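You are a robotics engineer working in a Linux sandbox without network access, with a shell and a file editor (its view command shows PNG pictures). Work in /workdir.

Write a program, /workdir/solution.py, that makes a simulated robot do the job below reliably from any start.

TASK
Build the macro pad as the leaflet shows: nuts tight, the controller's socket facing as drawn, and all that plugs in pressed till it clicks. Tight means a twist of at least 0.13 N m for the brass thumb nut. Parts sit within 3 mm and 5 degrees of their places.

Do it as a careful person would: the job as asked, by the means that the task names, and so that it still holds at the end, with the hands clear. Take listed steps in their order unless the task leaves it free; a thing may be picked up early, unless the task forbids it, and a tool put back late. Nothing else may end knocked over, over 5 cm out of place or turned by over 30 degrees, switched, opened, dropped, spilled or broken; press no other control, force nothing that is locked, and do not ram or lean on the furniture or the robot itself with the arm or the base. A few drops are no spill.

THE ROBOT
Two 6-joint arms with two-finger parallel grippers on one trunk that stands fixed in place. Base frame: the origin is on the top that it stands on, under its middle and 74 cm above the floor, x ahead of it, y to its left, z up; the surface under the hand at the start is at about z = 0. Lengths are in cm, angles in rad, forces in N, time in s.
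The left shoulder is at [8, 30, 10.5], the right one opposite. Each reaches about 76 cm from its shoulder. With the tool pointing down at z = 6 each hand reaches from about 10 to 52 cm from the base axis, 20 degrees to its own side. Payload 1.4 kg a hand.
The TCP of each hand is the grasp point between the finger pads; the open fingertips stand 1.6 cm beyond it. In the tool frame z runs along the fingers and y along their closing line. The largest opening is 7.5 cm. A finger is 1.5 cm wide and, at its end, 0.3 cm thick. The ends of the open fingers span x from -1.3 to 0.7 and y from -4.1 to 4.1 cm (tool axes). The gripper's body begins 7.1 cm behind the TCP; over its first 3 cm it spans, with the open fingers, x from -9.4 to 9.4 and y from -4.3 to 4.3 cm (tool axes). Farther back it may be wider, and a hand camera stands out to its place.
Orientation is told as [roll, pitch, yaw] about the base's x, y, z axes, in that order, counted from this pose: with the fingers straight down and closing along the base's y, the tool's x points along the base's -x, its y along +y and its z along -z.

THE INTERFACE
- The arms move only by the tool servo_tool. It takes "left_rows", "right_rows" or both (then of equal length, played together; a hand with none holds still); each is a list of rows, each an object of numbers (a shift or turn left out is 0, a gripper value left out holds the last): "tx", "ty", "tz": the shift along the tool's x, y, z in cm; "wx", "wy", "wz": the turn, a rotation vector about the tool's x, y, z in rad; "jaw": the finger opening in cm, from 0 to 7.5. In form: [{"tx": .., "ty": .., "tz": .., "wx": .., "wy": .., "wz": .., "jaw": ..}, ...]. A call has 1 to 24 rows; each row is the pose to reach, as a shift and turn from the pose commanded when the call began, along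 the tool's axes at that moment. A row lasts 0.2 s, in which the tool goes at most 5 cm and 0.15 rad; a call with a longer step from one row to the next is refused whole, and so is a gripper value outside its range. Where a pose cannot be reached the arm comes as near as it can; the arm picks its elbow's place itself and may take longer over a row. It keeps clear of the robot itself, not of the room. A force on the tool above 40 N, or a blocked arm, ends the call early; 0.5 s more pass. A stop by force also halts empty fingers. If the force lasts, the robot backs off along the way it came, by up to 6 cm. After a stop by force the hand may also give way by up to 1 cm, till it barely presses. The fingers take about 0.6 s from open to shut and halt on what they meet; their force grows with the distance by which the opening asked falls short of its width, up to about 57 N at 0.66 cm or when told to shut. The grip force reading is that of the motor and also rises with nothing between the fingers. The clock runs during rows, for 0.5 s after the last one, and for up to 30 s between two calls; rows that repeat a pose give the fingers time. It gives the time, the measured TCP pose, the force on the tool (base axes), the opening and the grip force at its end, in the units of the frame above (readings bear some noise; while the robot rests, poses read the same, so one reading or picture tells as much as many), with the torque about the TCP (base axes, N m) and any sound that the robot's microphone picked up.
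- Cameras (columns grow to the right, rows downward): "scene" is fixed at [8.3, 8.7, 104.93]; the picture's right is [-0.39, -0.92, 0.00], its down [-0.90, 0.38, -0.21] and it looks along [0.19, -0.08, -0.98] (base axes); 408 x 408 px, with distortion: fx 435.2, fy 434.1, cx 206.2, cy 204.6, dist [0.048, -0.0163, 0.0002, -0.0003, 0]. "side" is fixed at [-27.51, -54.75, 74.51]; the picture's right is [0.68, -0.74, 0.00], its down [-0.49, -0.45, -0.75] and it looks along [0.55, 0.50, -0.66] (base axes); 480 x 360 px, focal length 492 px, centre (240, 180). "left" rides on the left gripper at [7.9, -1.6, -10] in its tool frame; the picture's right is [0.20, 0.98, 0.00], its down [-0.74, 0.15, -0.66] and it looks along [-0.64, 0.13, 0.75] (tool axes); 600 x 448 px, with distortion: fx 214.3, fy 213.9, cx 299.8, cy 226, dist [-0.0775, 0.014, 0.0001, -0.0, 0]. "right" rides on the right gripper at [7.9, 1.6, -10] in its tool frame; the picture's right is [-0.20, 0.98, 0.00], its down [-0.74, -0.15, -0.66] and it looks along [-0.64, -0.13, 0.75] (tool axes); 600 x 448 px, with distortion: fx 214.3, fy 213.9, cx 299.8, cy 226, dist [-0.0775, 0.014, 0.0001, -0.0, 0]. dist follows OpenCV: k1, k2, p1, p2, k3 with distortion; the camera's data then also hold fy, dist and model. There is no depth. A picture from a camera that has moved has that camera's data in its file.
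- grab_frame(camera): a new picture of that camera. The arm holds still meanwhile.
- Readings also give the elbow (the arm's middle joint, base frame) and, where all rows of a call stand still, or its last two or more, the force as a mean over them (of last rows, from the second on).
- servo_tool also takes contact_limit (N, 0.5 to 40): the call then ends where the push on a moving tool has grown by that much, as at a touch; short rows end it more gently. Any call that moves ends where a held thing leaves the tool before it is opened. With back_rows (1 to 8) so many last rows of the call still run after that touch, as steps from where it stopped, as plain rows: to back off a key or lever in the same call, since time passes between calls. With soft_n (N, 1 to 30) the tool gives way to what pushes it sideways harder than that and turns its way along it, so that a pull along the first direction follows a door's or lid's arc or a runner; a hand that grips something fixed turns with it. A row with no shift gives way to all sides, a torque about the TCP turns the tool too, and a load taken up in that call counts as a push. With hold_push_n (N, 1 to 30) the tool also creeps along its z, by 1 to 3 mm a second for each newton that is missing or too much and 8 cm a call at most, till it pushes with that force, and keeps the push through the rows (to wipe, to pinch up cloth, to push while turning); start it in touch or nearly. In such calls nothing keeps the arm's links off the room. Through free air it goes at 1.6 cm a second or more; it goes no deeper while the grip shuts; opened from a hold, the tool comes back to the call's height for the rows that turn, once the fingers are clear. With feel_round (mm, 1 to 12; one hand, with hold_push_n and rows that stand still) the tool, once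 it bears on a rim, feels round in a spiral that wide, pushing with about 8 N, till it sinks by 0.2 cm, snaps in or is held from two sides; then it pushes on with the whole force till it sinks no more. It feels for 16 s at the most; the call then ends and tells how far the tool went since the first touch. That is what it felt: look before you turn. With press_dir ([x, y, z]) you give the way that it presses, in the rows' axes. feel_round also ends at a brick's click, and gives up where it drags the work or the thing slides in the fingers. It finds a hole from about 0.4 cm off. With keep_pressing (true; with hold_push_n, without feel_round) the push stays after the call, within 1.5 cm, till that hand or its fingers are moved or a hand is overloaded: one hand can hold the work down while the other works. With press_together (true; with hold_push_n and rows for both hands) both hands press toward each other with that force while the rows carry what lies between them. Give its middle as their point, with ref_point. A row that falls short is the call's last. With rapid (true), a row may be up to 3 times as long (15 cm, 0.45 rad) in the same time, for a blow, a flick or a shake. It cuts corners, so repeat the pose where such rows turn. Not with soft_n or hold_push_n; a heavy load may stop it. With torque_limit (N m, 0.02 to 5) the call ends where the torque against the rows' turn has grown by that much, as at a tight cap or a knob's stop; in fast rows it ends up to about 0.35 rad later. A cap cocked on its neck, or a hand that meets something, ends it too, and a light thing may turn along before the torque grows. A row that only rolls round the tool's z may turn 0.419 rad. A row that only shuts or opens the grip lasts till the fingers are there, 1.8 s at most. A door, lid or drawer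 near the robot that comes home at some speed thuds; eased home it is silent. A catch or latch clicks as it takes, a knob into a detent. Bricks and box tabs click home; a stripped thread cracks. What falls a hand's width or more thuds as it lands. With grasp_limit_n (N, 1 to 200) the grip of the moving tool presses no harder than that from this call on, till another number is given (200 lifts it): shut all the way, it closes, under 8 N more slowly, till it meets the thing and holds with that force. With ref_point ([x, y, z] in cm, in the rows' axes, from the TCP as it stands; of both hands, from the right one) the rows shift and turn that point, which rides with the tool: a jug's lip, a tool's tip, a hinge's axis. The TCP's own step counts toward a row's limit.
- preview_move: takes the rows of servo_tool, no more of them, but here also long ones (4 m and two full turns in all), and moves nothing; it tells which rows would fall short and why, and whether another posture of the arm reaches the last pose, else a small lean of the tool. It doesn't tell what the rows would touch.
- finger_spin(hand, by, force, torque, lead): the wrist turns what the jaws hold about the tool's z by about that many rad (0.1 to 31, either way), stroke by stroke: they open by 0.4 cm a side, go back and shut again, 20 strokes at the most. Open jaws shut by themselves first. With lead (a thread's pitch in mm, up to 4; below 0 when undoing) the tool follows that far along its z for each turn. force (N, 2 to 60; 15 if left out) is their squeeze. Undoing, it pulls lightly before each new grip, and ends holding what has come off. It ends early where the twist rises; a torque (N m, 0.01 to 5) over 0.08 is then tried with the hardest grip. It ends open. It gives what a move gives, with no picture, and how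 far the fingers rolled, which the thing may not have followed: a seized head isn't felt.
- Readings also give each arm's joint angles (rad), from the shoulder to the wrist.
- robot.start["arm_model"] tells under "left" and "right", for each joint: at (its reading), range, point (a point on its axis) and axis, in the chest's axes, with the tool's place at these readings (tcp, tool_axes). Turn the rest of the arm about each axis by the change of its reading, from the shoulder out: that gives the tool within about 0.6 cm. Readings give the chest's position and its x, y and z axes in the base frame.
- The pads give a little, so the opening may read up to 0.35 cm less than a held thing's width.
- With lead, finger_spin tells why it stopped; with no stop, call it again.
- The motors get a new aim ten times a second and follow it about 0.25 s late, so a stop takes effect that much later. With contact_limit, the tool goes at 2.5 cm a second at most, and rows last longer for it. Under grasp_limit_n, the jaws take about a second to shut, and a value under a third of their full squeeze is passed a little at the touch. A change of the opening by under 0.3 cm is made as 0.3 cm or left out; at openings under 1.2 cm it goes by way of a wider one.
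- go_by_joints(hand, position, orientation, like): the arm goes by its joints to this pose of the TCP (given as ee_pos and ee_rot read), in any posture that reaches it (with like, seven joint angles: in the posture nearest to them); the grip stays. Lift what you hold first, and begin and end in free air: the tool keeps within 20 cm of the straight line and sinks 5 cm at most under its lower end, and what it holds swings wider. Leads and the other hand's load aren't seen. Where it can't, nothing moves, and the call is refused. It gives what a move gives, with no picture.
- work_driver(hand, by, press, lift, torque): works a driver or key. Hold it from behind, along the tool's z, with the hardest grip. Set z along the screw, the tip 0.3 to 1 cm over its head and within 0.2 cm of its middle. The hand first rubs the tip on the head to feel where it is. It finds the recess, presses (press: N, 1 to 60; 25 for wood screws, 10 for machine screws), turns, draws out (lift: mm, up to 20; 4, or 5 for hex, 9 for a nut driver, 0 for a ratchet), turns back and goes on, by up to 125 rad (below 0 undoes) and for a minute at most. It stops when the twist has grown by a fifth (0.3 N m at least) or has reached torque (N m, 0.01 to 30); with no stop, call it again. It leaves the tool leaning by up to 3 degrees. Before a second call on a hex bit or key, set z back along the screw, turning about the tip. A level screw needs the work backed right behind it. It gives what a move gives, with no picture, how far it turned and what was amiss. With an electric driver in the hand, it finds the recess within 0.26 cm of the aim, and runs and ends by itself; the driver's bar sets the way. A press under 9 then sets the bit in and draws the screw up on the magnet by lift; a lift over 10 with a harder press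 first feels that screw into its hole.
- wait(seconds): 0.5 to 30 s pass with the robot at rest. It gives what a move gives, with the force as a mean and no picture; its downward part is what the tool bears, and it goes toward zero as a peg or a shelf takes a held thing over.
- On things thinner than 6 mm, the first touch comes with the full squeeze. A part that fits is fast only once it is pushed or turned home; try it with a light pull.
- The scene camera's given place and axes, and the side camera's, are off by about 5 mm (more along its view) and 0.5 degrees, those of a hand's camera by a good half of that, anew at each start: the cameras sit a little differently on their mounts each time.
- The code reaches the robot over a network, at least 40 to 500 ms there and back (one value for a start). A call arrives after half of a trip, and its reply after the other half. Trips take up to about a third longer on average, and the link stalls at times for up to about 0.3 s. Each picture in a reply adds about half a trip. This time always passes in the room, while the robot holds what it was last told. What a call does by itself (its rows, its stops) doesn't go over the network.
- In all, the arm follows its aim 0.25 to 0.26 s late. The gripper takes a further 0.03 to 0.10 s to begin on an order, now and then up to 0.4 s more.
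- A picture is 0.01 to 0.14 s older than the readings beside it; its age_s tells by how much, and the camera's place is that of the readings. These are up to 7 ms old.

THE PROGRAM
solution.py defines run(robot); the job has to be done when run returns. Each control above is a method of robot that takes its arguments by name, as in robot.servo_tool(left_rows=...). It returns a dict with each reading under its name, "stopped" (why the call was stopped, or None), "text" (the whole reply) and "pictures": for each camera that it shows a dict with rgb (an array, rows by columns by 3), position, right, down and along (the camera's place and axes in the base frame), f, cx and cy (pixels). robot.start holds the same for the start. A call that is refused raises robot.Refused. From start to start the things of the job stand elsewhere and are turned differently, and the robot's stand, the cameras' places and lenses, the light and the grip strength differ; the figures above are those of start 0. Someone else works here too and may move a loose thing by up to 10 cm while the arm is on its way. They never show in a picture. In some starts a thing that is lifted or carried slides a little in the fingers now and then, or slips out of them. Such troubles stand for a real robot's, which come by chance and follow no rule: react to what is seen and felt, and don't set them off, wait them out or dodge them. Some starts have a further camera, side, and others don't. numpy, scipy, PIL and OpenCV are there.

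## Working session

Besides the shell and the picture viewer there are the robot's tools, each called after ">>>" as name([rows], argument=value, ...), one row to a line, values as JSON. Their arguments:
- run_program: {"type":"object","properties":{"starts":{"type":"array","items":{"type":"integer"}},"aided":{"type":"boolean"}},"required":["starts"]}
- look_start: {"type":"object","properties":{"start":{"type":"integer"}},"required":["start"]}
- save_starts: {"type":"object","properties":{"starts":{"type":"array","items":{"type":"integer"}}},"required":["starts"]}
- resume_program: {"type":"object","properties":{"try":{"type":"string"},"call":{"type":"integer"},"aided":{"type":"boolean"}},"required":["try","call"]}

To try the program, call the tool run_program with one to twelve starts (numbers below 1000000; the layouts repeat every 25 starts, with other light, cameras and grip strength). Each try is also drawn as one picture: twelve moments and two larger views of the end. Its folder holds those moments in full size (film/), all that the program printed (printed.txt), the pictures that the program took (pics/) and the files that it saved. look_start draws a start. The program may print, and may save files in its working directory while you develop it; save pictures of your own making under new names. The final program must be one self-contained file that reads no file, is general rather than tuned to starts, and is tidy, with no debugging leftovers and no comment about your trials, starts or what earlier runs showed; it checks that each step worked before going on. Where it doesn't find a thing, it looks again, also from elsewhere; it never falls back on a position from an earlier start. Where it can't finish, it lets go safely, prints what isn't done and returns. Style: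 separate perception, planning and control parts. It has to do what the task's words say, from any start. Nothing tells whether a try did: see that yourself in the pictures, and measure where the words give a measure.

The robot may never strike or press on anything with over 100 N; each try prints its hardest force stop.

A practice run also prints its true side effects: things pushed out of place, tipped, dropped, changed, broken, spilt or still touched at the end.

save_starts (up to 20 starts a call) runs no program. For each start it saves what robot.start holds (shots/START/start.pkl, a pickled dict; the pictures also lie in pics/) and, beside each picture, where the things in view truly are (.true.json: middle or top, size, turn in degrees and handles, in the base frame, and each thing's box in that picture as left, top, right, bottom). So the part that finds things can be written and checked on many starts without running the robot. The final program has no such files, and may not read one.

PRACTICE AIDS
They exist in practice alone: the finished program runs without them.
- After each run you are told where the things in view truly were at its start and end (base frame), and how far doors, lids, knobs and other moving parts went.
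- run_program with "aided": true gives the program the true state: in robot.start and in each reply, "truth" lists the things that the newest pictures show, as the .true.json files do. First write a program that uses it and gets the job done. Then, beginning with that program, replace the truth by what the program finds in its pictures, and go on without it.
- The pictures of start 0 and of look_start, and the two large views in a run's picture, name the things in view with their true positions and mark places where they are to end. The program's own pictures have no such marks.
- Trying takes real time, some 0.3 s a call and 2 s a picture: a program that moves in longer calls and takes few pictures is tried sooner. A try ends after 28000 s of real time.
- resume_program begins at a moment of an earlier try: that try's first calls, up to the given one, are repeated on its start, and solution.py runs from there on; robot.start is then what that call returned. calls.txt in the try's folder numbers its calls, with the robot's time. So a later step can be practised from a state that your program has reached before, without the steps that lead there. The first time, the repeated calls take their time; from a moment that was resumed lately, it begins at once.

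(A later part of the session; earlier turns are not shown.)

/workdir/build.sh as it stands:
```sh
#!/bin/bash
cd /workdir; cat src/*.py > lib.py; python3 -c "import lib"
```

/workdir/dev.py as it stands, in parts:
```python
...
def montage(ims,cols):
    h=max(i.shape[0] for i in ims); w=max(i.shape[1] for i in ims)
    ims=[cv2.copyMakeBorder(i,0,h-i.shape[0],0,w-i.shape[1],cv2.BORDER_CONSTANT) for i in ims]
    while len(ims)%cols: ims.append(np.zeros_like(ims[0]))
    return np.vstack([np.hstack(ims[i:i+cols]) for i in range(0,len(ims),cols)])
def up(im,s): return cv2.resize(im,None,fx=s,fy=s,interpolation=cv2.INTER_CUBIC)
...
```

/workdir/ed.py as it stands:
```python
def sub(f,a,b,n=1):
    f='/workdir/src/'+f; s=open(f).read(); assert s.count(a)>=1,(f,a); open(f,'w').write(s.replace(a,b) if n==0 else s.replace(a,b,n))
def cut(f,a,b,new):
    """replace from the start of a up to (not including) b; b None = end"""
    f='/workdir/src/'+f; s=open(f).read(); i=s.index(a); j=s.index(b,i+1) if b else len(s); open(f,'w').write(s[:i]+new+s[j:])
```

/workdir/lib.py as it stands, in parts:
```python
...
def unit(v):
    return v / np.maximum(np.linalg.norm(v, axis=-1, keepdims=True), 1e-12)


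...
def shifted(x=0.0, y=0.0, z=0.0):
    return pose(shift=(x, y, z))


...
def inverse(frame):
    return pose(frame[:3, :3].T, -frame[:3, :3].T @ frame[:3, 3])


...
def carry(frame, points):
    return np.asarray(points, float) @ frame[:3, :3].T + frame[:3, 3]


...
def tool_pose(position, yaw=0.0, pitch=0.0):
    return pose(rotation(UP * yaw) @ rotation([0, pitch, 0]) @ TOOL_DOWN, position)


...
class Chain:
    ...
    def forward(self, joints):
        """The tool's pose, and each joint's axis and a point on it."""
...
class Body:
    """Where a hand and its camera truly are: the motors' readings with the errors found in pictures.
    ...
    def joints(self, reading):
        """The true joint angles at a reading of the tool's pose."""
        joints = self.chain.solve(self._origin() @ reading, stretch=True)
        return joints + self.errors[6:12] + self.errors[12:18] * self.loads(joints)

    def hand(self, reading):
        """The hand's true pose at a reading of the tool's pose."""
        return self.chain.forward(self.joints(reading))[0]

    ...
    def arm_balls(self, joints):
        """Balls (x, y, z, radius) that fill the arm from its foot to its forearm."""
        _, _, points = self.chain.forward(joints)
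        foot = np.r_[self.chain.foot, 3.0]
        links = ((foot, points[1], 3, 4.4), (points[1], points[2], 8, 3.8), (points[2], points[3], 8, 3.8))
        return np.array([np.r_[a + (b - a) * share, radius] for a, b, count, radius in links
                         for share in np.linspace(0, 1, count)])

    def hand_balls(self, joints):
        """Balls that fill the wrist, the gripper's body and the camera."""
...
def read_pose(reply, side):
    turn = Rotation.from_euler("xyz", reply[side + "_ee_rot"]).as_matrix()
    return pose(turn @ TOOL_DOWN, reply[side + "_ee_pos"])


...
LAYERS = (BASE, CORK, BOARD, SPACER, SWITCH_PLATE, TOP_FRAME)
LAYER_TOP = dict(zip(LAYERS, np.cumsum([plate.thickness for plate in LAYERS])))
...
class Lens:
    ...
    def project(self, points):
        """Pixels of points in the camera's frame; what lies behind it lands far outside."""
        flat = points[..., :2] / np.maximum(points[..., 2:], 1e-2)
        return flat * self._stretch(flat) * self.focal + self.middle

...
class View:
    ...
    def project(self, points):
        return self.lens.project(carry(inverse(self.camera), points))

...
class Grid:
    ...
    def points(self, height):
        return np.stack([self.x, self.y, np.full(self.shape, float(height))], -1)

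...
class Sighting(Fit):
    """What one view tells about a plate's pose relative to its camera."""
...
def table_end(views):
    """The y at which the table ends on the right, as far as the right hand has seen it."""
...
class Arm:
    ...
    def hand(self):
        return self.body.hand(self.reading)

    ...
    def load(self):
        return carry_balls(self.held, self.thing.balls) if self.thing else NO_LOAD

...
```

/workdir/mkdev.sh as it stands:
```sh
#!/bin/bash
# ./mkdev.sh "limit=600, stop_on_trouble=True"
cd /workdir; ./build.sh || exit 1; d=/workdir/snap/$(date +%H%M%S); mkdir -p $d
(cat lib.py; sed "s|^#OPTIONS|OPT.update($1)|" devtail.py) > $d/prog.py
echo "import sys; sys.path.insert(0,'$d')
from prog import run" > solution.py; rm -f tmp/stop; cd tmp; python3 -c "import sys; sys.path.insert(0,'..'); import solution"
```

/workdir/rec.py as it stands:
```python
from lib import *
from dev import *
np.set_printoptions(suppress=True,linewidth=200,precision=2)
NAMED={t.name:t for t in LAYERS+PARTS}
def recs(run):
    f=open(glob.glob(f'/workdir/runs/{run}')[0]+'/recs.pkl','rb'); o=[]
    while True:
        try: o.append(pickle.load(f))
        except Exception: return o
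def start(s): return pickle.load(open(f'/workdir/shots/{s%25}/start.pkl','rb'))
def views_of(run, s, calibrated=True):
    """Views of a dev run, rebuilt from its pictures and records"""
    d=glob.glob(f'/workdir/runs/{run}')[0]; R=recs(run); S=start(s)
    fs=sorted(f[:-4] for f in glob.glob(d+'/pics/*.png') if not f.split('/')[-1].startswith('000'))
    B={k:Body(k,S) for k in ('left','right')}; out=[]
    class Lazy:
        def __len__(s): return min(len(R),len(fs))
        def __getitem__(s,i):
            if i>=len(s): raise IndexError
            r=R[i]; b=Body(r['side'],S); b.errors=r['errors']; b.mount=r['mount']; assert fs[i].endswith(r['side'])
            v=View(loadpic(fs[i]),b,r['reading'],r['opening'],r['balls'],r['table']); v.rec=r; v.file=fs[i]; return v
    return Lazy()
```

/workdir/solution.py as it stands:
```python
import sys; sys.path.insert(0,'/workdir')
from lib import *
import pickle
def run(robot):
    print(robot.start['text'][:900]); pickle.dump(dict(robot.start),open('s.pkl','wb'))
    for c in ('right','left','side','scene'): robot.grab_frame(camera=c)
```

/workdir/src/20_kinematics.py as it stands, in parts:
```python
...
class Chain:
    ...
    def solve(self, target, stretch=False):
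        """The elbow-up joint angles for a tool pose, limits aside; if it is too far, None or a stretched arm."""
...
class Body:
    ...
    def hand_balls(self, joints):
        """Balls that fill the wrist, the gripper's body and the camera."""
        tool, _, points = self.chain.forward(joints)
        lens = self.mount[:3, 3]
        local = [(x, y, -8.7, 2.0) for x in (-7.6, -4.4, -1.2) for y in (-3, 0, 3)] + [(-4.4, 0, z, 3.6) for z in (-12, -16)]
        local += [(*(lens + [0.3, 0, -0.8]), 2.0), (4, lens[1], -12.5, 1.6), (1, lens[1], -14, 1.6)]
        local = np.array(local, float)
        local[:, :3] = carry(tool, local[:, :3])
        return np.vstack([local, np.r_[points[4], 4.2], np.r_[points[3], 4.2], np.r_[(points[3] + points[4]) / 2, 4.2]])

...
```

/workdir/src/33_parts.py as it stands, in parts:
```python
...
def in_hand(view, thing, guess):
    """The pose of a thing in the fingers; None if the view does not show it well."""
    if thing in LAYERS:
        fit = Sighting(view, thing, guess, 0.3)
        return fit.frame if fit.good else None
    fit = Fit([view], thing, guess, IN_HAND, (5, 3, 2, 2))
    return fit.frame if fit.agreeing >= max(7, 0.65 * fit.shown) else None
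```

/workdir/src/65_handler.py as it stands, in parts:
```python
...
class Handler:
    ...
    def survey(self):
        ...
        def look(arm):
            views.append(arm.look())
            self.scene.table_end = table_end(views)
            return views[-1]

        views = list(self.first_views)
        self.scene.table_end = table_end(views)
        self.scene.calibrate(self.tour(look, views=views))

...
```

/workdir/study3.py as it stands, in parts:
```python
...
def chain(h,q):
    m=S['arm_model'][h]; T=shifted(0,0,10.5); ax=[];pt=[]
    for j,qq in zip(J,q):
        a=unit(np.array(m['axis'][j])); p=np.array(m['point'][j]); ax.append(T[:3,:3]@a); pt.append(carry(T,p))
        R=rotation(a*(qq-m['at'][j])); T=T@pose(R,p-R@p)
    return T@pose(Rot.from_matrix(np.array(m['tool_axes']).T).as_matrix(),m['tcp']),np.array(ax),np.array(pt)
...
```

>>> resume_program(try="031_start6", call=29)

```text
start 6: the program ran to its end; ended at 64 s after 4 calls; force stops 0; side effects: none; picture: runs/032_start6/film.png
truly, at the start (base frame, cm): macro pad base middle [24.7, -17.6, 1.6], turned -93.0 degrees; cork sheet middle [39.6, -18.0, 1.3], turned -90.0 degrees; green circuit board middle [37.1, -34.0, 2.5], turned 61.0 degrees; white spacer middle [39.6, -41.5, 1.3], turned -90.0 degrees; macro pad switch plate middle [24.2, 5.5, 1.4], turned -90.0 degrees; orange top frame middle [39.6, 5.5, 1.4], turned -90.0 degrees; brass thumb nut middle [45.9, -50.6, 0.7], turned -139.0 degrees; brass thumb nut middle [33.4, -12.2, 0.7], turned -180.0 degrees; blue controller board middle [5.6, 13.1, 0.6], turned -7.0 degrees; small display middle [16.8, -43.3, 0.5], turned 117.0 degrees; red key switch middle [13.9, -14.3, 0.8], turned -61.0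 degrees; yellow key switch middle [50.1, -45.9, 0.8], turned 56.0 degrees; green key switch middle [44.8, -30.8, 0.8], turned -23.0 degrees; blue key switch middle [28.6, -47.7, 0.8], turned -36.0 degrees; red keycap middle [8.7, -3.4, 0.6], turned 95.0 degrees; yellow keycap middle [16.0, -10.6, 0.6], turned 178.0 degrees
truly, at the end (base frame, cm): macro pad base middle [24.7, -17.6, 1.6], turned -93.0 degrees; cork sheet middle [39.6, -18.0, 1.3], turned -90.0 degrees; green circuit board middle [37.1, -34.0, 2.5], turned 61.0 degrees; white spacer middle [39.6, -41.5, 1.3], turned -90.0 degrees; macro pad switch plate middle [24.2, 5.5, 1.4], turned -90.0 degrees; orange top frame middle [39.6, 5.5, 1.4], turned -90.0 degrees; brass thumb nut middle [45.9, -50.6, 0.7], turned -139.0 degrees; brass thumb nut middle [33.4, -12.2, 0.7], turned -180.0 degrees; blue controller board middle [5.6, 13.1, 0.6], turned -7.0 degrees; small display middle [16.8, -43.3, 0.5], turned 117.0 degrees; red key switch middle [13.9, -14.3, 0.8], turned -61.0 degrees; yellow key switch middle [50.1, -45.9, 0.8], turned 56.0 degrees; green key switch middle [44.8, -30.8, 0.8], turned -23.0 degrees; blue key switch middle [28.6, -47.7, 0.8], turned -36.0 degrees; red keycap middle [8.7, -3.4, 0.6], turned 95.0 degrees; yellow keycap middle [16.0, -10.6, 0.6], turned 178.0 degrees
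t: 62.9
left_ee_pos: [21.34, 45.48, 10.56]
left_ee_rot: [-0.005, 0.012, 0.785]
left_contact_force: [0.9, 0.1, 0.1]
left_torque: [-0.01, 0.05, 0.0]
left_width: 7.5
left_finger_force: 0.1
left_joint angles: [-0.792, -0.024, 0.0, 1.929, 1.248, 1.566, -0.007]
left_elbow: [7.03, 31.0, 36.89]
right_ee_pos: [10.8, -47.85, 11.53]
right_ee_rot: [-0.009, 0.08, -2.15]
right_contact_force: [0.9, 0.0, -0.9]
right_torque: [-0.02, -0.02, 0.0]
right_width: 7.5
right_finger_force: 0.0
right_joint angles: [-1.492, -0.148, 0.0, 2.018, 1.34, 1.529, 0.656]
right_elbow: [5.9, -28.1, 36.58]
right joints allow a turn about the tool's z of: [1.396, -2.967]
the right forearm leant on something, up to 16 N
chest position: [-0.01, -0.01, 10.49]
chest axes: [[1.0, 0.0, 0.0], [0.0, 1.0, 0.0], [0.0, 0.0, 1.0]]
stops so far: 1
stopped in row 13 (right hand): the arm was blocked; the commanded pose is now the measured o
```

```bash
cd /workdir; ls runs/032_start6/pics; python3 -c "
from rec import *
S=start(6); r=pickle.load(open('runs/032_start6/s.pkl','rb')); b=Body('right',S); R=recs('031_start6'); b.errors=[x for x in R if x['side']=='right' and x['step']==2][0]['errors']
q=b.joints(read_pose(r,'right')); t,a,p=b.chain.forward(q); print(p,t[:3,3]); print(b.hand_balls(q)[-3:], b.arm_balls(q)[-3:])
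fs=sorted(glob.glob('runs/032_start6/pics/*.png')); print(fs)
ims=[cv2.imread(f) for f in fs if not f.split('/')[-1].startswith('000')]
ims=[(255*(i/255.)**.7).astype(np.uint8) for i in ims]
cv2.imwrite('v/a.png',montage([up(i,1.3) if i.shape[1]<600 else i for i in ims],2))
"
```

```text
039_right.json
039_right.png
040_left.json
040_left.png
041_side.json
041_side.png
042_scene.json
042_scene.png
[[  5.99 -30.01   6.4 ]
 [  6.26 -31.99  10.49]
 [  5.78 -28.44  36.65]
 [  9.04 -53.36  34.57]
 [  9.42 -56.24  26.69]
 [  9.06 -51.87  23.74]] [ 11.93 -46.35  11.4 ]
[[  9.42 -56.24  26.69   4.2 ]
 [  9.04 -53.36  34.57   4.2 ]
 [  9.23 -54.8   30.63   4.2 ]] [[  8.11 -46.24  35.16   3.8 ]
 [  8.58 -49.8   34.86   3.8 ]
 [  9.04 -53.36  34.57   3.8 ]]
['runs/032_start6/pics/039_right.png', 'runs/032_start6/pics/040_left.png', 'runs/032_start6/pics/041_side.png', 'runs/032_start6/pics/042_scene.png']
```

View /workdir/v/a.png

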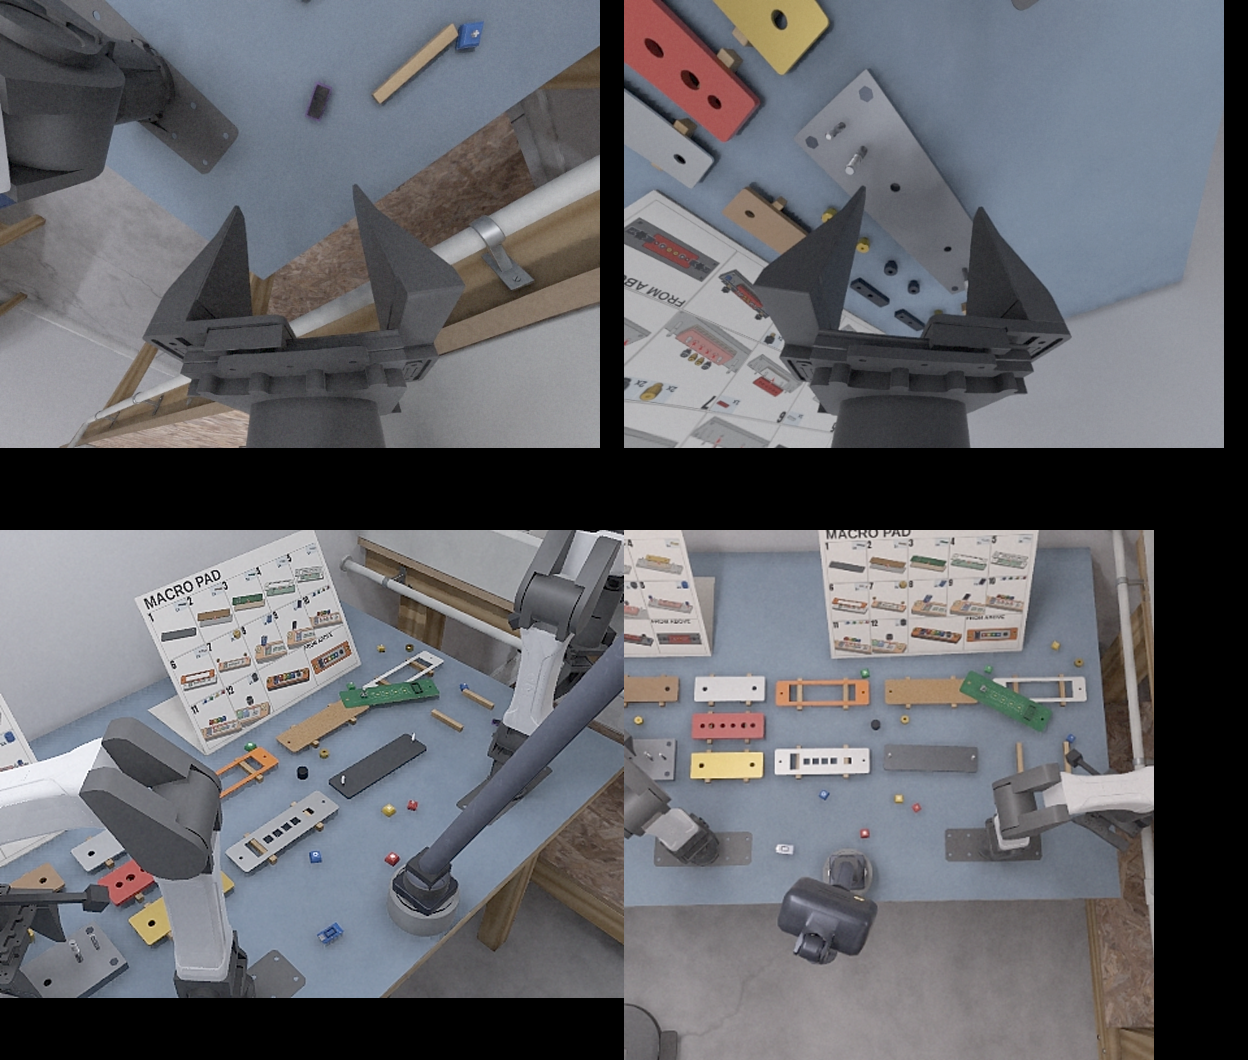

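```bash
cd /workdir; cat > vw.py <<'EOF'
# vw.py run start call,call,... [cols] [scale] [box]: views with believed outlines
import sys
from rec import *
run,s=sys.argv[1],int(sys.argv[1].split('start')[1]); calls=eval('['+sys.argv[2]+']'); cols=int(sys.argv[3]); sc=float(sys.argv[4]); box=eval(sys.argv[5]) if len(sys.argv)>5 else (0,0,600,448)
V=views_of(run,s); R=recs(run); ims=[]
for c in calls:
    i=min(range(len(V)),key=lambda i:abs(R[i]['call']-c)); v=V[i]; r=v.rec
    im=(255*(v.raw[...,::-1]/255.)**.75).astype(np.uint8); im=up(im[box[1]:box[3],box[0]:box[2]],sc)
    def dots(P,col):
        for p in (v.project(P)-box[:2]+.5)*sc-.5:
            if np.abs(p).max()<5000: cv2.circle(im,tuple(int(x) for x in p.round()),0 if sc<1.5 else 1,col,-1)
    if len(sys.argv)<7:
        if r['thing']:
            t=NAMED[r['thing']]; dots(carry(v.hand@r['held'],t.points if t in LAYERS else t.corners),(0,0,255))
        if r['pad'] is not None: t=NAMED[r['top']]; dots(carry(r['pad']@shifted(z=LAYER_TOP[t]),t.points),(0,255,255))
    ims.append(cv2.putText(im,f"c{r['call']} {r['where']}",(3,14),0,.5,(0,255,255)))
cv2.imwrite('v/a.png',montage(ims,cols))
EOF
python3 vw.py 031_start6 103,106,110,124 2 1.0
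```

```text
(no output)
```

View /workdir/v/a.png

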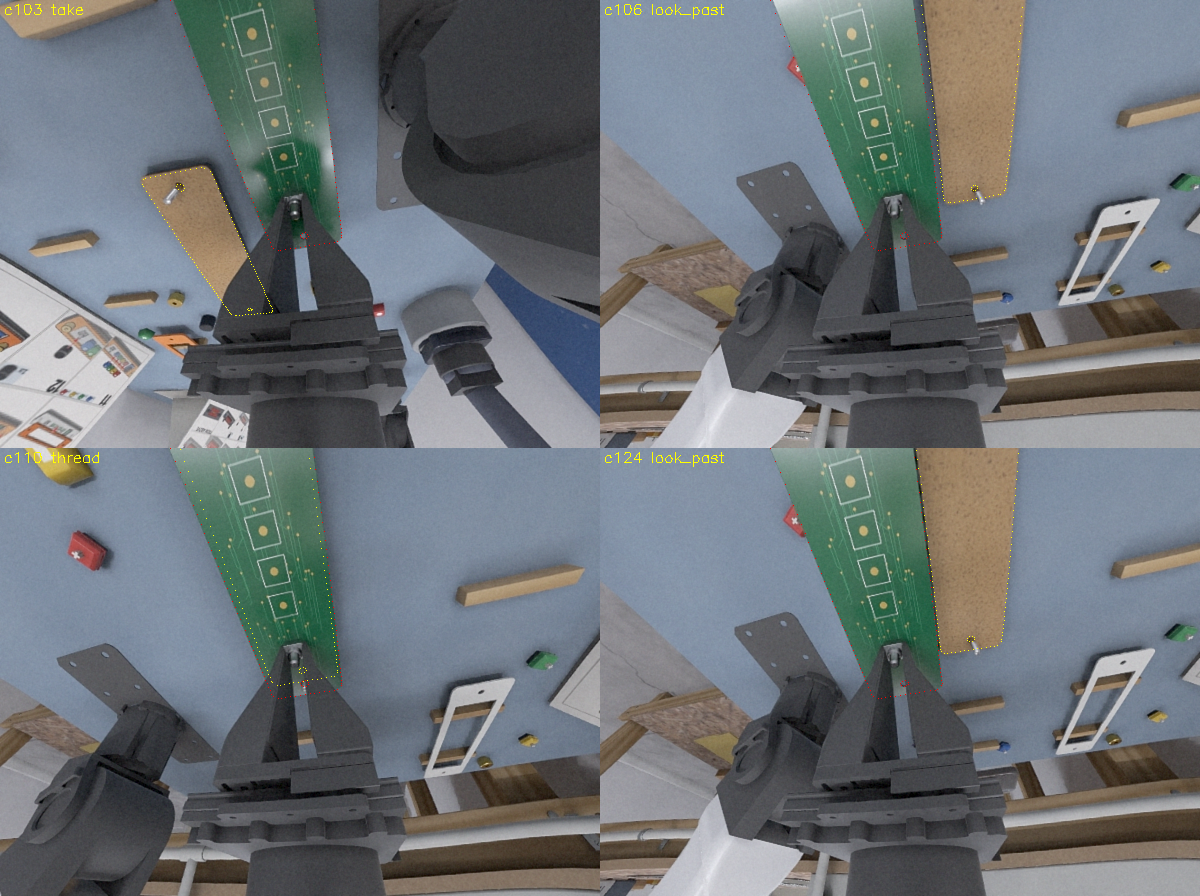

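```bash
cd /workdir; cat runs/031_start0/log.txt | cut -c1-200 | sed -n 76,140p; python3 - <<'EOF'
from ed import *
sub('33_parts.py','''        fit = Sighting(view, thing, guess, 0.3)
        return fit.frame if fit.good else None
''','''        fit = Sighting(view, thing, guess, 0.3)
        if fit.good:
            return fit.frame
        lengthwise = (inverse(fit.frame) @ guess)[0, 3]      # with both ends hidden, the view can't tell this
        return fit.frame @ shifted(x=lengthwise) if fit.agreeing >= max(45, 0.75 * fit.shown) else None
''')
sub('20_kinematics.py','''        tool, _, points = self.chain.forward(joints)
        lens = self.mount[:3, 3]''','''        tool, _, points = self.chain.forward(joints)
        lens, motor = self.mount[:3, 3], points[4] + 2.0 * unit(points[4] - carry(tool, [-4.4, 0, -15.3]))''')
sub('20_kinematics.py','''np.vstack([local, np.r_[points[4], 4.2], np.r_[points[3], 4.2],''','''np.vstack([local, np.r_[points[4], 4.2], np.r_[motor, 3.6], np.r_[points[3], 4.2],''')
sub('65_handler.py','''            self.scene.table_end = table_end(views)
            return views[-1]

        views = list(self.first_views)
        self.scene.table_end = table_end(views)
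''','''            self.scene.table_end = table_end(views) + doubt
            return views[-1]

        views, doubt = list(self.first_views), 2.5
        self.scene.table_end = table_end(views) + doubt
''')
EOF
./build.sh; python3 -c "
from rec import *
S=start(6); b=Body('right',S)
for h in (tool_pose([35,-30,5]),tool_pose([35,-30,5],1.),tool_pose([35,-30,5],0,-.5)):
  q=b.chain.solve(h); t,a,p=b.chain.forward(q); print(carry(inverse(t),p[3:]), a[4], b.hand_balls(q)[-4:,:3])
"
```

```text
 328.4 c215 tour 16 views
 328.4 c215 table -45.0 30 leaflet 50.0
 328.4 c215 plates top  [20.06 -7.19  2.03] y5 t0.1 n13;
 328.4 c215 finds red keycap 0.94 [18.  5.]; green switch 0.94 [32.  3.]; yellow switch 0.93 [ 21. -17.]; green keycap 0.93 [46.  2.]; knob 0.93 [ 15. -13.]; nut 0.92 [ 47. -38.]; red switch 0.92 [ 47
 328.4 c215 ===== 8 start the first nut (real 455 s, cpu 35)
 328.4 c215 take nut [ 46.87 -38.02   0.  ] y-10 t0.0 right cost 0.9 yaw 0 at [0.   0.   1.96] pitch 0 fit=True touch=False
 339.2 c217   confirm [ 0.06 -0.09  0.    0.    0.    0.  ] true-bel [-0.22  0.12  0.05] dy0 tilt0 [np.float64(0.92), np.float64(0.82)]
 349.6 c227   in hand ok 16/16 [ 0.09  0.   -0.01  0.05 -0.32  0.04] true-bel [-0.16 -0.04 -0.05] dy0 tilt0
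 349.6 c227   taken w1.62 gf56.7 F[-0.9, -0.4, -0.4] held [-0.16  0.    0.03 -0.05 -0.32 -0.04] true-bel [-0.16 -0.04 -0.05] dy0 tilt0
 354.6 c229   in hand ok 16/17 [ 0.01 -0.   -0.02  0.08 -0.25 -0.08] true-bel [-0.13 -0.06  0.03] dy-0 tilt1
 354.6 c229   pad 198/223 good=True [-0.03  0.06 -0.12  0.05]
 358.3 c233   in hand ok 15/17 [-0.   -0.02 -0.01  0.03 -0.06 -0.15] true-bel [-0.09 -0.06  0.02] dy0 tilt1
 358.3 c233   pad 197/211 good=True [-0.04  0.09 -0.16 -0.14]
 358.3 c233   rim [0.05 0.14 0.64] held moved [ 0.   -0.03 -0.02] w1.62 gf56.8 F[0.4, -0.4, 0.9] true-bel [-0.09 -0.05  0.02] dy-0 tilt1 yaw 98
 358.3 c233   seek True 0
 363.9 c235   twirl False None -1.94 [ 0.24 -0.16 -0.01] w1.62 gf56.8 F[1.2, -1.0, 3.8] Tz 0.04 [(3.1, -113.0)]
 366.3 c237 ===== 9 tighten the first nut (real 530 s, cpu 36)
 370.6 c239   pad 218/230 good=True [-0.07  0.2  -0.13 -0.14]
 378.1 c243   twirl False 0.08 -1.95 [ 0.05 -0.04 -0.16] w1.7 gf21.4 F[-0.3, -1.6, -1.2] Tz 0.09 [(3.1, 135.0)]
 385.6 c247   twirl False 0.08 -1.93 [-0.08 -0.03 -0.  ] w1.7 gf21.8 F[-1.0, 0.0, -0.1] Tz 0.04 [(3.1, 25.0)]
 393.2 c251   twirl False 0.08 -1.93 [-0.03 -0.06 -0.04] w1.7 gf22.3 F[-0.8, 1.9, -0.6] Tz 0.04 [(3.1, -84.0)]
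 400.3 c255   twirl False 0.08 -1.94 [-0.02  0.02 -0.  ] w1.7 gf22.0 F[2.2, 1.9, 0.7] Tz 0.05 [(3.0, 164.0)]
 407.4 c259   twirl False 0.08 -1.93 [-0.03  0.02 -0.05] w1.7 gf21.5 F[1.7, 2.8, 1.3] Tz 0.07 [(3.0, 54.0)]
 415.8 c264   twirl False 0.08 -1.95 [-0.09  0.04 -0.04] w1.68 gf21.2 F[-0.6, 1.9, -2.6] Tz 0.06 [(3.0, -56.0)]
 420.4 c268   pad 210/230 good=True [-0.1   0.08 -0.12 -0.53]
 429.3 c274   twirl False 0.08 -1.94 [-0.12  0.12 -0.12] w1.68 gf22.1 F[-0.2, -1.2, 0.0] Tz 0.06 [(3.0, -169.0)]
 435.8 c277   twirl False 0.08 -1.93 [ 0.01  0.15 -0.07] w1.7 gf22.3 F[1.1, 2.4, 2.0] Tz 0.07 [(3.0, 81.0)]
 444.3 c282   twirl False 0.08 -1.94 [-0.11  0.14 -0.05] w1.68 gf22.0 F[1.2, 2.2, 0.7] Tz 0.07 [(2.9, -27.0)]
 452.3 c287   twirl False 0.08 -1.94 [-0.23  0.18 -0.  ] w1.7 gf22.6 F[0.6, 1.6, 0.8] Tz 0.05 [(2.9, -139.0)]
 461.1 c292   twirl False 0.08 -1.94 [-0.14  0.19  0.01] w1.7 gf22.4 F[0.6, 2.8, -0.1] Tz 0.04 [(2.9, 110.0)]
 469.4 c297   twirl False 0.08 -1.93 [-0.15  0.19 -0.02] w1.68 gf22.3 F[-2.2, -0.3, -3.5] Tz 0.04 [(2.9, 2.0)]
 474.0 c301   pad 211/228 good=True [-0.2   0.17 -0.13 -0.65]
 480.3 c304   twirl False 0.08 -1.94 [ 0.02  0.09 -0.07] w1.68 gf22.4 F[1.3, 1.8, 0.6] Tz 0.04 [(2.8, -111.0)]
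 486.8 c307   twirl False 0.08 -1.93 [ 0.01  0.08 -0.08] w1.7 gf22.6 F[-1.1, 1.4, 0.0] Tz 0.05 [(2.8, 138.0)]
 494.3 c311   twirl False 0.08 -1.93 [-0.06  0.09  0.02] w1.7 gf22.0 F[-0.4, 1.6, -0.3] Tz 0.05 [(2.8, 30.0)]
 500.4 c314   twirl False 0.08 -1.92 [-0.03  0.09 -0.09] w1.68 gf22.2 F[0.1, 0.1, -0.1] Tz 0.07 [(2.8, -80.0)]
 507.9 c318   twirl False 0.08 -1.94 [-0.    0.14  0.02] w1.7 gf22.5 F[0.5, 2.1, 0.8] Tz 0.05 [(2.7, 169.0)]
 515.4 c322   twirl False 0.08 -1.93 [-0.05  0.17  0.01] w1.7 gf22.0 F[-0.3, 2.0, 0.0] Tz 0.01 [(2.7, 60.0)]
 515.4 c322 ENOUGH
 515.4 c322 end real 902 s
[[ -4.4   -0.   -24.03]
 [ -8.34  -0.   -16.63]
 [ -4.4    0.   -13.1 ]] [-1. -0.  0.] [[ 43.34 -30.    21.63]
 [ 45.24 -30.01  22.27]
 [ 39.4  -30.    29.03]
 [ 41.37 -30.    25.33]]
[[ -4.39   0.   -24.03]
 [ -6.9   -3.05 -16.63]
 [ -4.4    0.   -13.1 ]] [-0.99 -0.12  0.  ] [[ 41.29 -25.84  21.63]
 [ 43.17 -25.62  22.27]
 [ 37.37 -26.3   29.03]
 [ 39.33 -26.07  25.33]]
[[ -4.4   -0.   -24.03]
 [ -8.34  -0.   -16.63]
 [ -4.4    0.   -13.1 ]] [-0.88 -0.   -0.48] [[ 34.35 -30.    23.59]
 [ 35.7  -30.    25.06]
 [ 27.33 -30.    28.2 ]
 [ 30.84 -30.    25.9 ]]
```

```bash
cd /workdir; python3 - <<'EOF'
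from ed import *
sub('20_kinematics.py','[-4.4, 0, -15.3]','[-4.4, 0, -16.6]')
EOF
./mkdev.sh "limit=4200"
```

```text
(no output)
```

>>> run_program(starts=[1,6,15,16,17,18], aided=true)

```text
start 1: the program ran to its end; ended at 1112 s after 506 calls; force stops 0; side effects: none; picture: runs/033_start1/film.png
truly, at the start (base frame, cm): macro pad base middle [24.2, -38.0, 1.6], turned -90.0 degrees; cork sheet middle [39.6, -38.0, 1.3], turned -90.0 degrees; green circuit board middle [9.4, -57.4, 1.7], turned -27.0 degrees; white spacer middle [39.1, -61.6, 1.3], turned -88.0 degrees; macro pad switch plate middle [22.8, -13.6, 1.4], turned -89.0 degrees; orange top frame middle [39.6, -14.5, 1.4], turned -90.0 degrees; brass thumb nut middle [30.1, -34.1, 0.7], turned -126.0 degrees; brass thumb nut middle [31.0, -17.6, 0.7], turned 25.0 degrees; blue controller board middle [5.6, -52.1, 0.6], turned 99.0 degrees; small display middle [30.5, -63.3, 0.5], turned -53.0 degrees; red key switch middle [28.7, -21.8, 0.8], turned -55.0 degrees; yellow key switch middle [33.4, -42.1, 0.8], turned 131.0 degrees; green key switch middle [17.6, -40.5, 0.8], turned -159.0 degrees; blue key switch middle [24.0, -61.4, 0.8], turned 139.0 degrees; red keycap middle [15.6, -10.4, 0.6], turned -38.0 degrees; yellow keycap middle [31.6, -28.7, 0.6], turned 50.0 degrees
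truly, at the end (base frame, cm): macro pad base middle [24.0, -37.9, 1.6], turned -91.0 degrees; cork sheet middle [24.0, -37.9, 1.0], turned -91.0 degrees; green circuit board middle [24.0, -37.9, 2.1], turned 89.0 degrees; white spacer middle [24.0, -37.9, 1.4], turned -91.0 degrees; macro pad switch plate middle [23.9, -37.9, 1.6], turned 89.0 degrees; orange top frame middle [23.9, -37.8, 1.9], turned -91.0 degrees; brass thumb nut middle [23.8, -46.7, 2.7], turned -58.0 degrees; brass thumb nut middle [24.2, -29.1, 2.7], turned 44.0 degrees; blue controller board middle [5.4, -49.7, 0.6], turned -86.0 degrees; small display middle [30.5, -63.3, 0.5], turned -53.0 degrees; red key switch middle [28.7, -21.8, 0.8], turned -55.0 degrees; yellow key switch middle [33.4, -42.1, 0.8], turned 131.0 degrees; green key switch middle [17.6, -40.5, 0.8], turned -159.0 degrees; blue key switch middle [24.0, -61.4, 0.8], turned 139.0 degrees; red keycap middle [15.6, -10.4, 0.6], turned -38.0 degrees; yellow keycap middle [31.6, -28.7, 0.6], turned 50.0 degrees
gave up plug in the controller

start 6: the program ran to its end; ended at 842 s after 515 calls; force stops 0; side effects: none; picture: runs/033_start6/film.png
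truly, at the start (base frame, cm): macro pad base middle [24.7, -17.6, 1.6], turned -93.0 degrees; cork sheet middle [39.6, -18.0, 1.3], turned -90.0 degrees; green circuit board middle [37.1, -34.0, 2.5], turned 61.0 degrees; white spacer middle [39.6, -41.5, 1.3], turned -90.0 degrees; macro pad switch plate middle [24.2, 5.5, 1.4], turned -90.0 degrees; orange top frame middle [39.6, 5.5, 1.4], turned -90.0 degrees; brass thumb nut middle [45.9, -50.6, 0.7], turned -139.0 degrees; brass thumb nut middle [33.4, -12.2, 0.7], turned -180.0 degrees; blue controller board middle [5.6, 13.1, 0.6], turned -7.0 degrees; small display middle [16.8, -43.3, 0.5], turned 117.0 degrees; red key switch middle [13.9, -14.3, 0.8], turned -61.0 degrees; yellow key switch middle [50.1, -45.9, 0.8], turned 56.0 degrees; green key switch middle [44.8, -30.8, 0.8], turned -23.0 degrees; blue key switch middle [28.6, -47.7, 0.8], turned -36.0 degrees; red keycap middle [8.7, -3.4, 0.6], turned 95.0 degrees; yellow keycap middle [16.0, -10.6, 0.6], turned 178.0 degrees
truly, at the end (base frame, cm): macro pad base middle [24.7, -17.6, 1.6], turned -92.0 degrees; cork sheet middle [24.7, -17.6, 1.0], turned -92.0 degrees; green circuit board middle [24.7, -17.6, 2.1], turned -92.0 degrees; white spacer middle [24.7, -17.6, 1.4], turned -92.0 degrees; macro pad switch plate middle [24.8, -17.6, 1.6], turned -92.0 degrees; orange top frame middle [24.8, -17.6, 1.9], turned -92.0 degrees; brass thumb nut middle [24.4, -26.4, 2.7], turned -137.0 degrees; brass thumb nut middle [25.0, -8.8, 2.7], turned -85.0 degrees; blue controller board middle [10.2, 7.1, 0.6], turned -3.0 degrees; small display middle [16.8, -43.3, 0.5], turned 117.0 degrees; red key switch middle [13.9, -14.3, 0.8],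 turned -61.0 degrees; yellow key switch middle [50.1, -45.9, 0.8], turned 56.0 degrees; green key switch middle [44.8, -30.8, 0.8], turned -23.0 degrees; blue key switch middle [28.6, -47.7, 0.8], turned -36.0 degrees; red keycap middle [8.7, -3.4, 0.6], turned 95.0 degrees; yellow keycap middle [16.0, -10.6, 0.6], turned 178.0 degrees
gave up plug in the controller

start 15: the program ran to its end; ended at 243 s after 129 calls; force stops 0; side effects: none; picture: runs/033_start15/film.png
truly, at the start (base frame, cm): macro pad base middle [15.8, -17.2, 1.6], turned -91.0 degrees; cork sheet middle [40.1, -27.4, 1.3], turned -89.0 degrees; green circuit board middle [26.5, -50.8, 2.3], turned -74.0 degrees; white spacer middle [37.2, -51.4, 0.8], turned -88.0 degrees; macro pad switch plate middle [24.2, -4.5, 1.4], turned -90.0 degrees; orange top frame middle [41.1, -4.6, 1.4], turned -90.0 degrees; brass thumb nut middle [25.4, -33.2, 0.7], turned -28.0 degrees; brass thumb nut middle [29.7, -8.2, 0.7], turned 71.0 degrees; blue controller board middle [19.4, -50.3, 0.6], turned -44.0 degrees; small display middle [6.8, -9.4, 0.5], turned -93.0 degrees; red key switch middle [46.3, -26.9, 0.8], turned 70.0 degrees; yellow key switch middle [13.0, -42.1, 0.8], turned -87.0 degrees; green key switch middle [26.9, -37.7, 0.8], turned 174.0 degrees; blue key switch middle [20.6, -36.5, 0.8], turned 123.0 degrees; red keycap middle [33.5, -28.6, 0.6], turned -42.0 degrees; yellow keycap middle [23.8, -22.5, 0.6], turned -173.0 degrees
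truly, at the end (base frame, cm): macro pad base middle [16.4, -15.1, 1.6], turned -93.0 degrees; cork sheet middle [11.1, -51.8, 0.1], turned 118.0 degrees; green circuit board middle [26.5, -50.8, 2.3], turned -74.0 degrees; white spacer middle [37.2, -51.4, 0.8], turned -88.0 degrees; macro pad switch plate middle [24.2, -4.5, 1.4], turned -90.0 degrees; orange top frame middle [41.1, -4.6, 1.4], turned -90.0 degrees; brass thumb nut middle [25.4, -33.2, 0.7], turned -28.0 degrees; brass thumb nut middle [29.7, -8.2, 0.7], turned 71.0 degrees; blue controller board middle [19.4, -50.3, 0.6], turned -44.0 degrees; small display middle [6.8, -9.4, 0.5], turned -93.0 degrees; red key switch middle [46.3, -26.9, 0.8], turned 70.0 degrees; yellow key switch middle [13.0, -42.1, 0.8], turned -87.0 degrees; green key switch middle [26.9, -37.7, 0.8], turned 174.0 degrees; blue key switch middle [20.6, -36.5, 0.8], turned 123.0 degrees; red keycap middle [33.5, -28.6, 0.6], turned -42.0 degrees; yellow keycap middle [23.8, -22.5, 0.6], turned -173.0 degrees
gave up lay the cork sheet

start 16: the program ran to its end; ended at 656 s after 467 calls; force stops 0; side effects: none; picture: runs/033_start16/film.png
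truly, at the start (base frame, cm): macro pad base middle [25.3, -46.3, 1.6], turned -77.0 degrees; cork sheet middle [39.9, -43.4, 1.3], turned -88.0 degrees; green circuit board middle [27.9, -65.9, 2.2], turned 32.0 degrees; white spacer middle [39.6, -66.5, 1.3], turned -90.0 degrees; macro pad switch plate middle [23.5, -18.8, 1.4], turned -93.0 degrees; orange top frame middle [39.5, -19.0, 1.4], turned -90.0 degrees; brass thumb nut middle [46.6, -74.4, 0.7], turned -123.0 degrees; brass thumb nut middle [13.4, -32.0, 0.7], turned -125.0 degrees; blue controller board middle [32.8, -23.4, 0.6], turned 52.0 degrees; small display middle [50.1, -69.1, 0.5], turned -96.0 degrees; red key switch middle [14.1, -63.7, 0.8], turned 30.0 degrees; yellow key switch middle [13.9, -76.9, 0.8], turned 58.0 degrees; green key switch middle [33.6, -28.6, 0.8], turned 74.0 degrees; blue key switch middle [19.7, -32.8, 0.8], turned 59.0 degrees; red keycap middle [47.3, -31.7, 0.6], turned 42.0 degrees; yellow keycap middle [43.9, -21.0, 0.6], turned -5.0 degrees
truly, at the end (base frame, cm): macro pad base middle [25.3, -46.4, 1.6], turned -77.0 degrees; cork sheet middle [25.3, -46.4, 1.0], turned -77.0 degrees; green circuit board middle [25.3, -46.4, 2.1], turned 103.0 degrees; white spacer middle [25.2, -46.4, 1.4], turned -77.0 degrees; macro pad switch plate middle [25.2, -46.4, 1.6], turned 103.0 degrees; orange top frame middle [25.2, -46.4, 1.9], turned 103.0 degrees; brass thumb nut middle [27.2, -55.0, 2.7], turned 16.0 degrees; brass thumb nut middle [14.5, -37.9, 0.7], turned -133.0 degrees; blue controller board middle [32.8, -23.4, 0.6], turned 52.0 degrees; small display middle [50.1, -69.1, 0.5], turned -96.0 degrees; red key switch middle [14.1, -63.7,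 0.8], turned 30.0 degrees; yellow key switch middle [13.9, -76.9, 0.8], turned 58.0 degrees; green key switch middle [33.6, -28.6, 0.8], turned 74.0 degrees; blue key switch middle [19.7, -32.8, 0.8], turned 59.0 degrees; red keycap middle [47.3, -31.7, 0.6], turned 42.0 degrees; yellow keycap middle [43.9, -21.0, 0.6], turned -5.0 degrees
gave up start the second nut

start 17: the program ran to its end; ended at 539 s after 357 calls; force stops 0; side effects: none; picture: runs/033_start17/film.png
truly, at the start (base frame, cm): macro pad base middle [26.7, -38.2, 1.6], turned -98.0 degrees; cork sheet middle [41.7, -38.6, 1.3], turned -88.0 degrees; green circuit board middle [40.3, -58.8, 2.6], turned -100.0 degrees; white spacer middle [42.4, -62.1, 0.8], turned -88.0 degrees; macro pad switch plate middle [24.2, -14.5, 1.4], turned -90.0 degrees; orange top frame middle [39.6, -14.5, 1.4], turned -90.0 degrees; brass thumb nut middle [35.7, -64.7, 0.7], turned -18.0 degrees; brass thumb nut middle [34.0, -6.7, 0.7], turned 168.0 degrees; blue controller board middle [50.6, -7.8, 0.6], turned -105.0 degrees; small display middle [17.2, -60.6, 0.5], turned 106.0 degrees; red key switch middle [34.7, -35.2, 0.8], turned -96.0 degrees; yellow key switch middle [19.2, -32.0, 0.8], turned 175.0 degrees; green key switch middle [9.3, -70.6, 0.8], turned 130.0 degrees; blue key switch middle [7.9, -45.5, 0.8], turned -63.0 degrees; red keycap middle [31.9, -18.2, 0.6], turned 152.0 degrees; yellow keycap middle [17.7, -19.9, 0.6], turned -179.0 degrees
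truly, at the end (base frame, cm): macro pad base middle [26.6, -38.3, 1.6], turned -98.0 degrees; cork sheet middle [26.6, -38.3, 1.0], turned -98.0 degrees; green circuit board middle [26.6, -38.3, 2.1], turned 82.0 degrees; white spacer middle [26.7, -38.4, 1.4], turned -98.0 degrees; macro pad switch plate middle [26.6, -38.4, 1.6], turned 82.0 degrees; orange top frame middle [26.6, -38.4, 1.9], turned -98.0 degrees; brass thumb nut middle [35.7, -64.7, 0.7], turned -18.0 degrees; brass thumb nut middle [25.4, -47.1, 2.7], turned 168.0 degrees; blue controller board middle [50.6, -7.8, 0.6], turned -105.0 degrees; small display middle [17.2, -60.6, 0.5], turned 106.0 degrees; red key switch middle [34.7, -35.2, 0.8], turned -96.0 degrees; yellow key switch middle [19.2, -32.0, 0.8], turned 175.0 degrees; green key switch middle [9.3, -70.6, 0.8], turned 130.0 degrees; blue key switch middle [7.9, -45.5, 0.8], turned -63.0 degrees; red keycap middle [31.9, -18.2, 0.6], turned 152.0 degrees; green keycap middle [22.3, -60.6, 0.6], turned -124.0 degrees
gave up start the second nut

start 18: the program ran to its end; ended at 636 s after 430 calls; force stops 0; side effects: none; picture: runs/033_start18/film.png
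truly, at the start (base frame, cm): macro pad base middle [26.9, -10.6, 1.6], turned 90.0 degrees; cork sheet middle [39.6, -8.0, 1.3], turned -90.0 degrees; green circuit board middle [39.9, -29.2, 2.5], turned -70.0 degrees; white spacer middle [40.6, -32.1, 1.3], turned -99.0 degrees; macro pad switch plate middle [24.2, 15.5, 1.4], turned -90.0 degrees; orange top frame middle [42.4, 15.9, 0.8], turned -94.0 degrees; brass thumb nut middle [25.6, -29.0, 0.7], turned 43.0 degrees; brass thumb nut middle [21.1, -1.5, 0.7], turned 4.0 degrees; blue controller board middle [33.7, -3.1, 0.6], turned 174.0 degrees; small display middle [17.7, -1.6, 0.5], turned 177.0 degrees; red key switch middle [32.4, 1.5, 0.8], turned 101.0 degrees; yellow key switch middle [15.0, -41.9, 0.8], turned 48.0 degrees; green key switch middle [23.5, -43.7, 0.8], turned -134.0 degrees; blue key switch middle [18.1, -27.2, 0.8], turned 45.0 degrees; red keycap middle [15.2, -16.0, 0.6], turned 21.0 degrees; yellow keycap middle [29.3, 23.1, 0.6], turned -89.0 degrees
truly, at the end (base frame, cm): macro pad base middle [26.9, -10.6, 1.6], turned 90.0 degrees; cork sheet middle [26.9, -10.6, 1.0], turned -90.0 degrees; green circuit board middle [27.0, -10.6, 2.1], turned -90.0 degrees; white spacer middle [26.9, -10.6, 1.3], turned 90.0 degrees; macro pad switch plate middle [28.1, -10.7, 2.7], turned -97.0 degrees; orange top frame middle [42.4, 15.9, 0.8], turned -94.0 degrees; brass thumb nut middle [25.6, -29.0, 0.7], turned 43.0 degrees; brass thumb nut middle [21.1, -1.5, 0.7], turned 4.0 degrees; blue controller board middle [33.7, -3.1, 0.6], turned 174.0 degrees; small display middle [17.7, -1.6, 0.5], turned 177.0 degrees; red key switch middle [32.4, 1.5, 0.8], turned 101.0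 degrees; yellow key switch middle [15.0, -41.9, 0.8], turned 48.0 degrees; green key switch middle [23.5, -43.7, 0.8], turned -134.0 degrees; blue key switch middle [18.1, -27.2, 0.8], turned 45.0 degrees; red keycap middle [15.2, -16.0, 0.6], turned 21.0 degrees; yellow keycap middle [29.3, 23.1, 0.6], turned -89.0 degrees
gave up lay the switch plate
```

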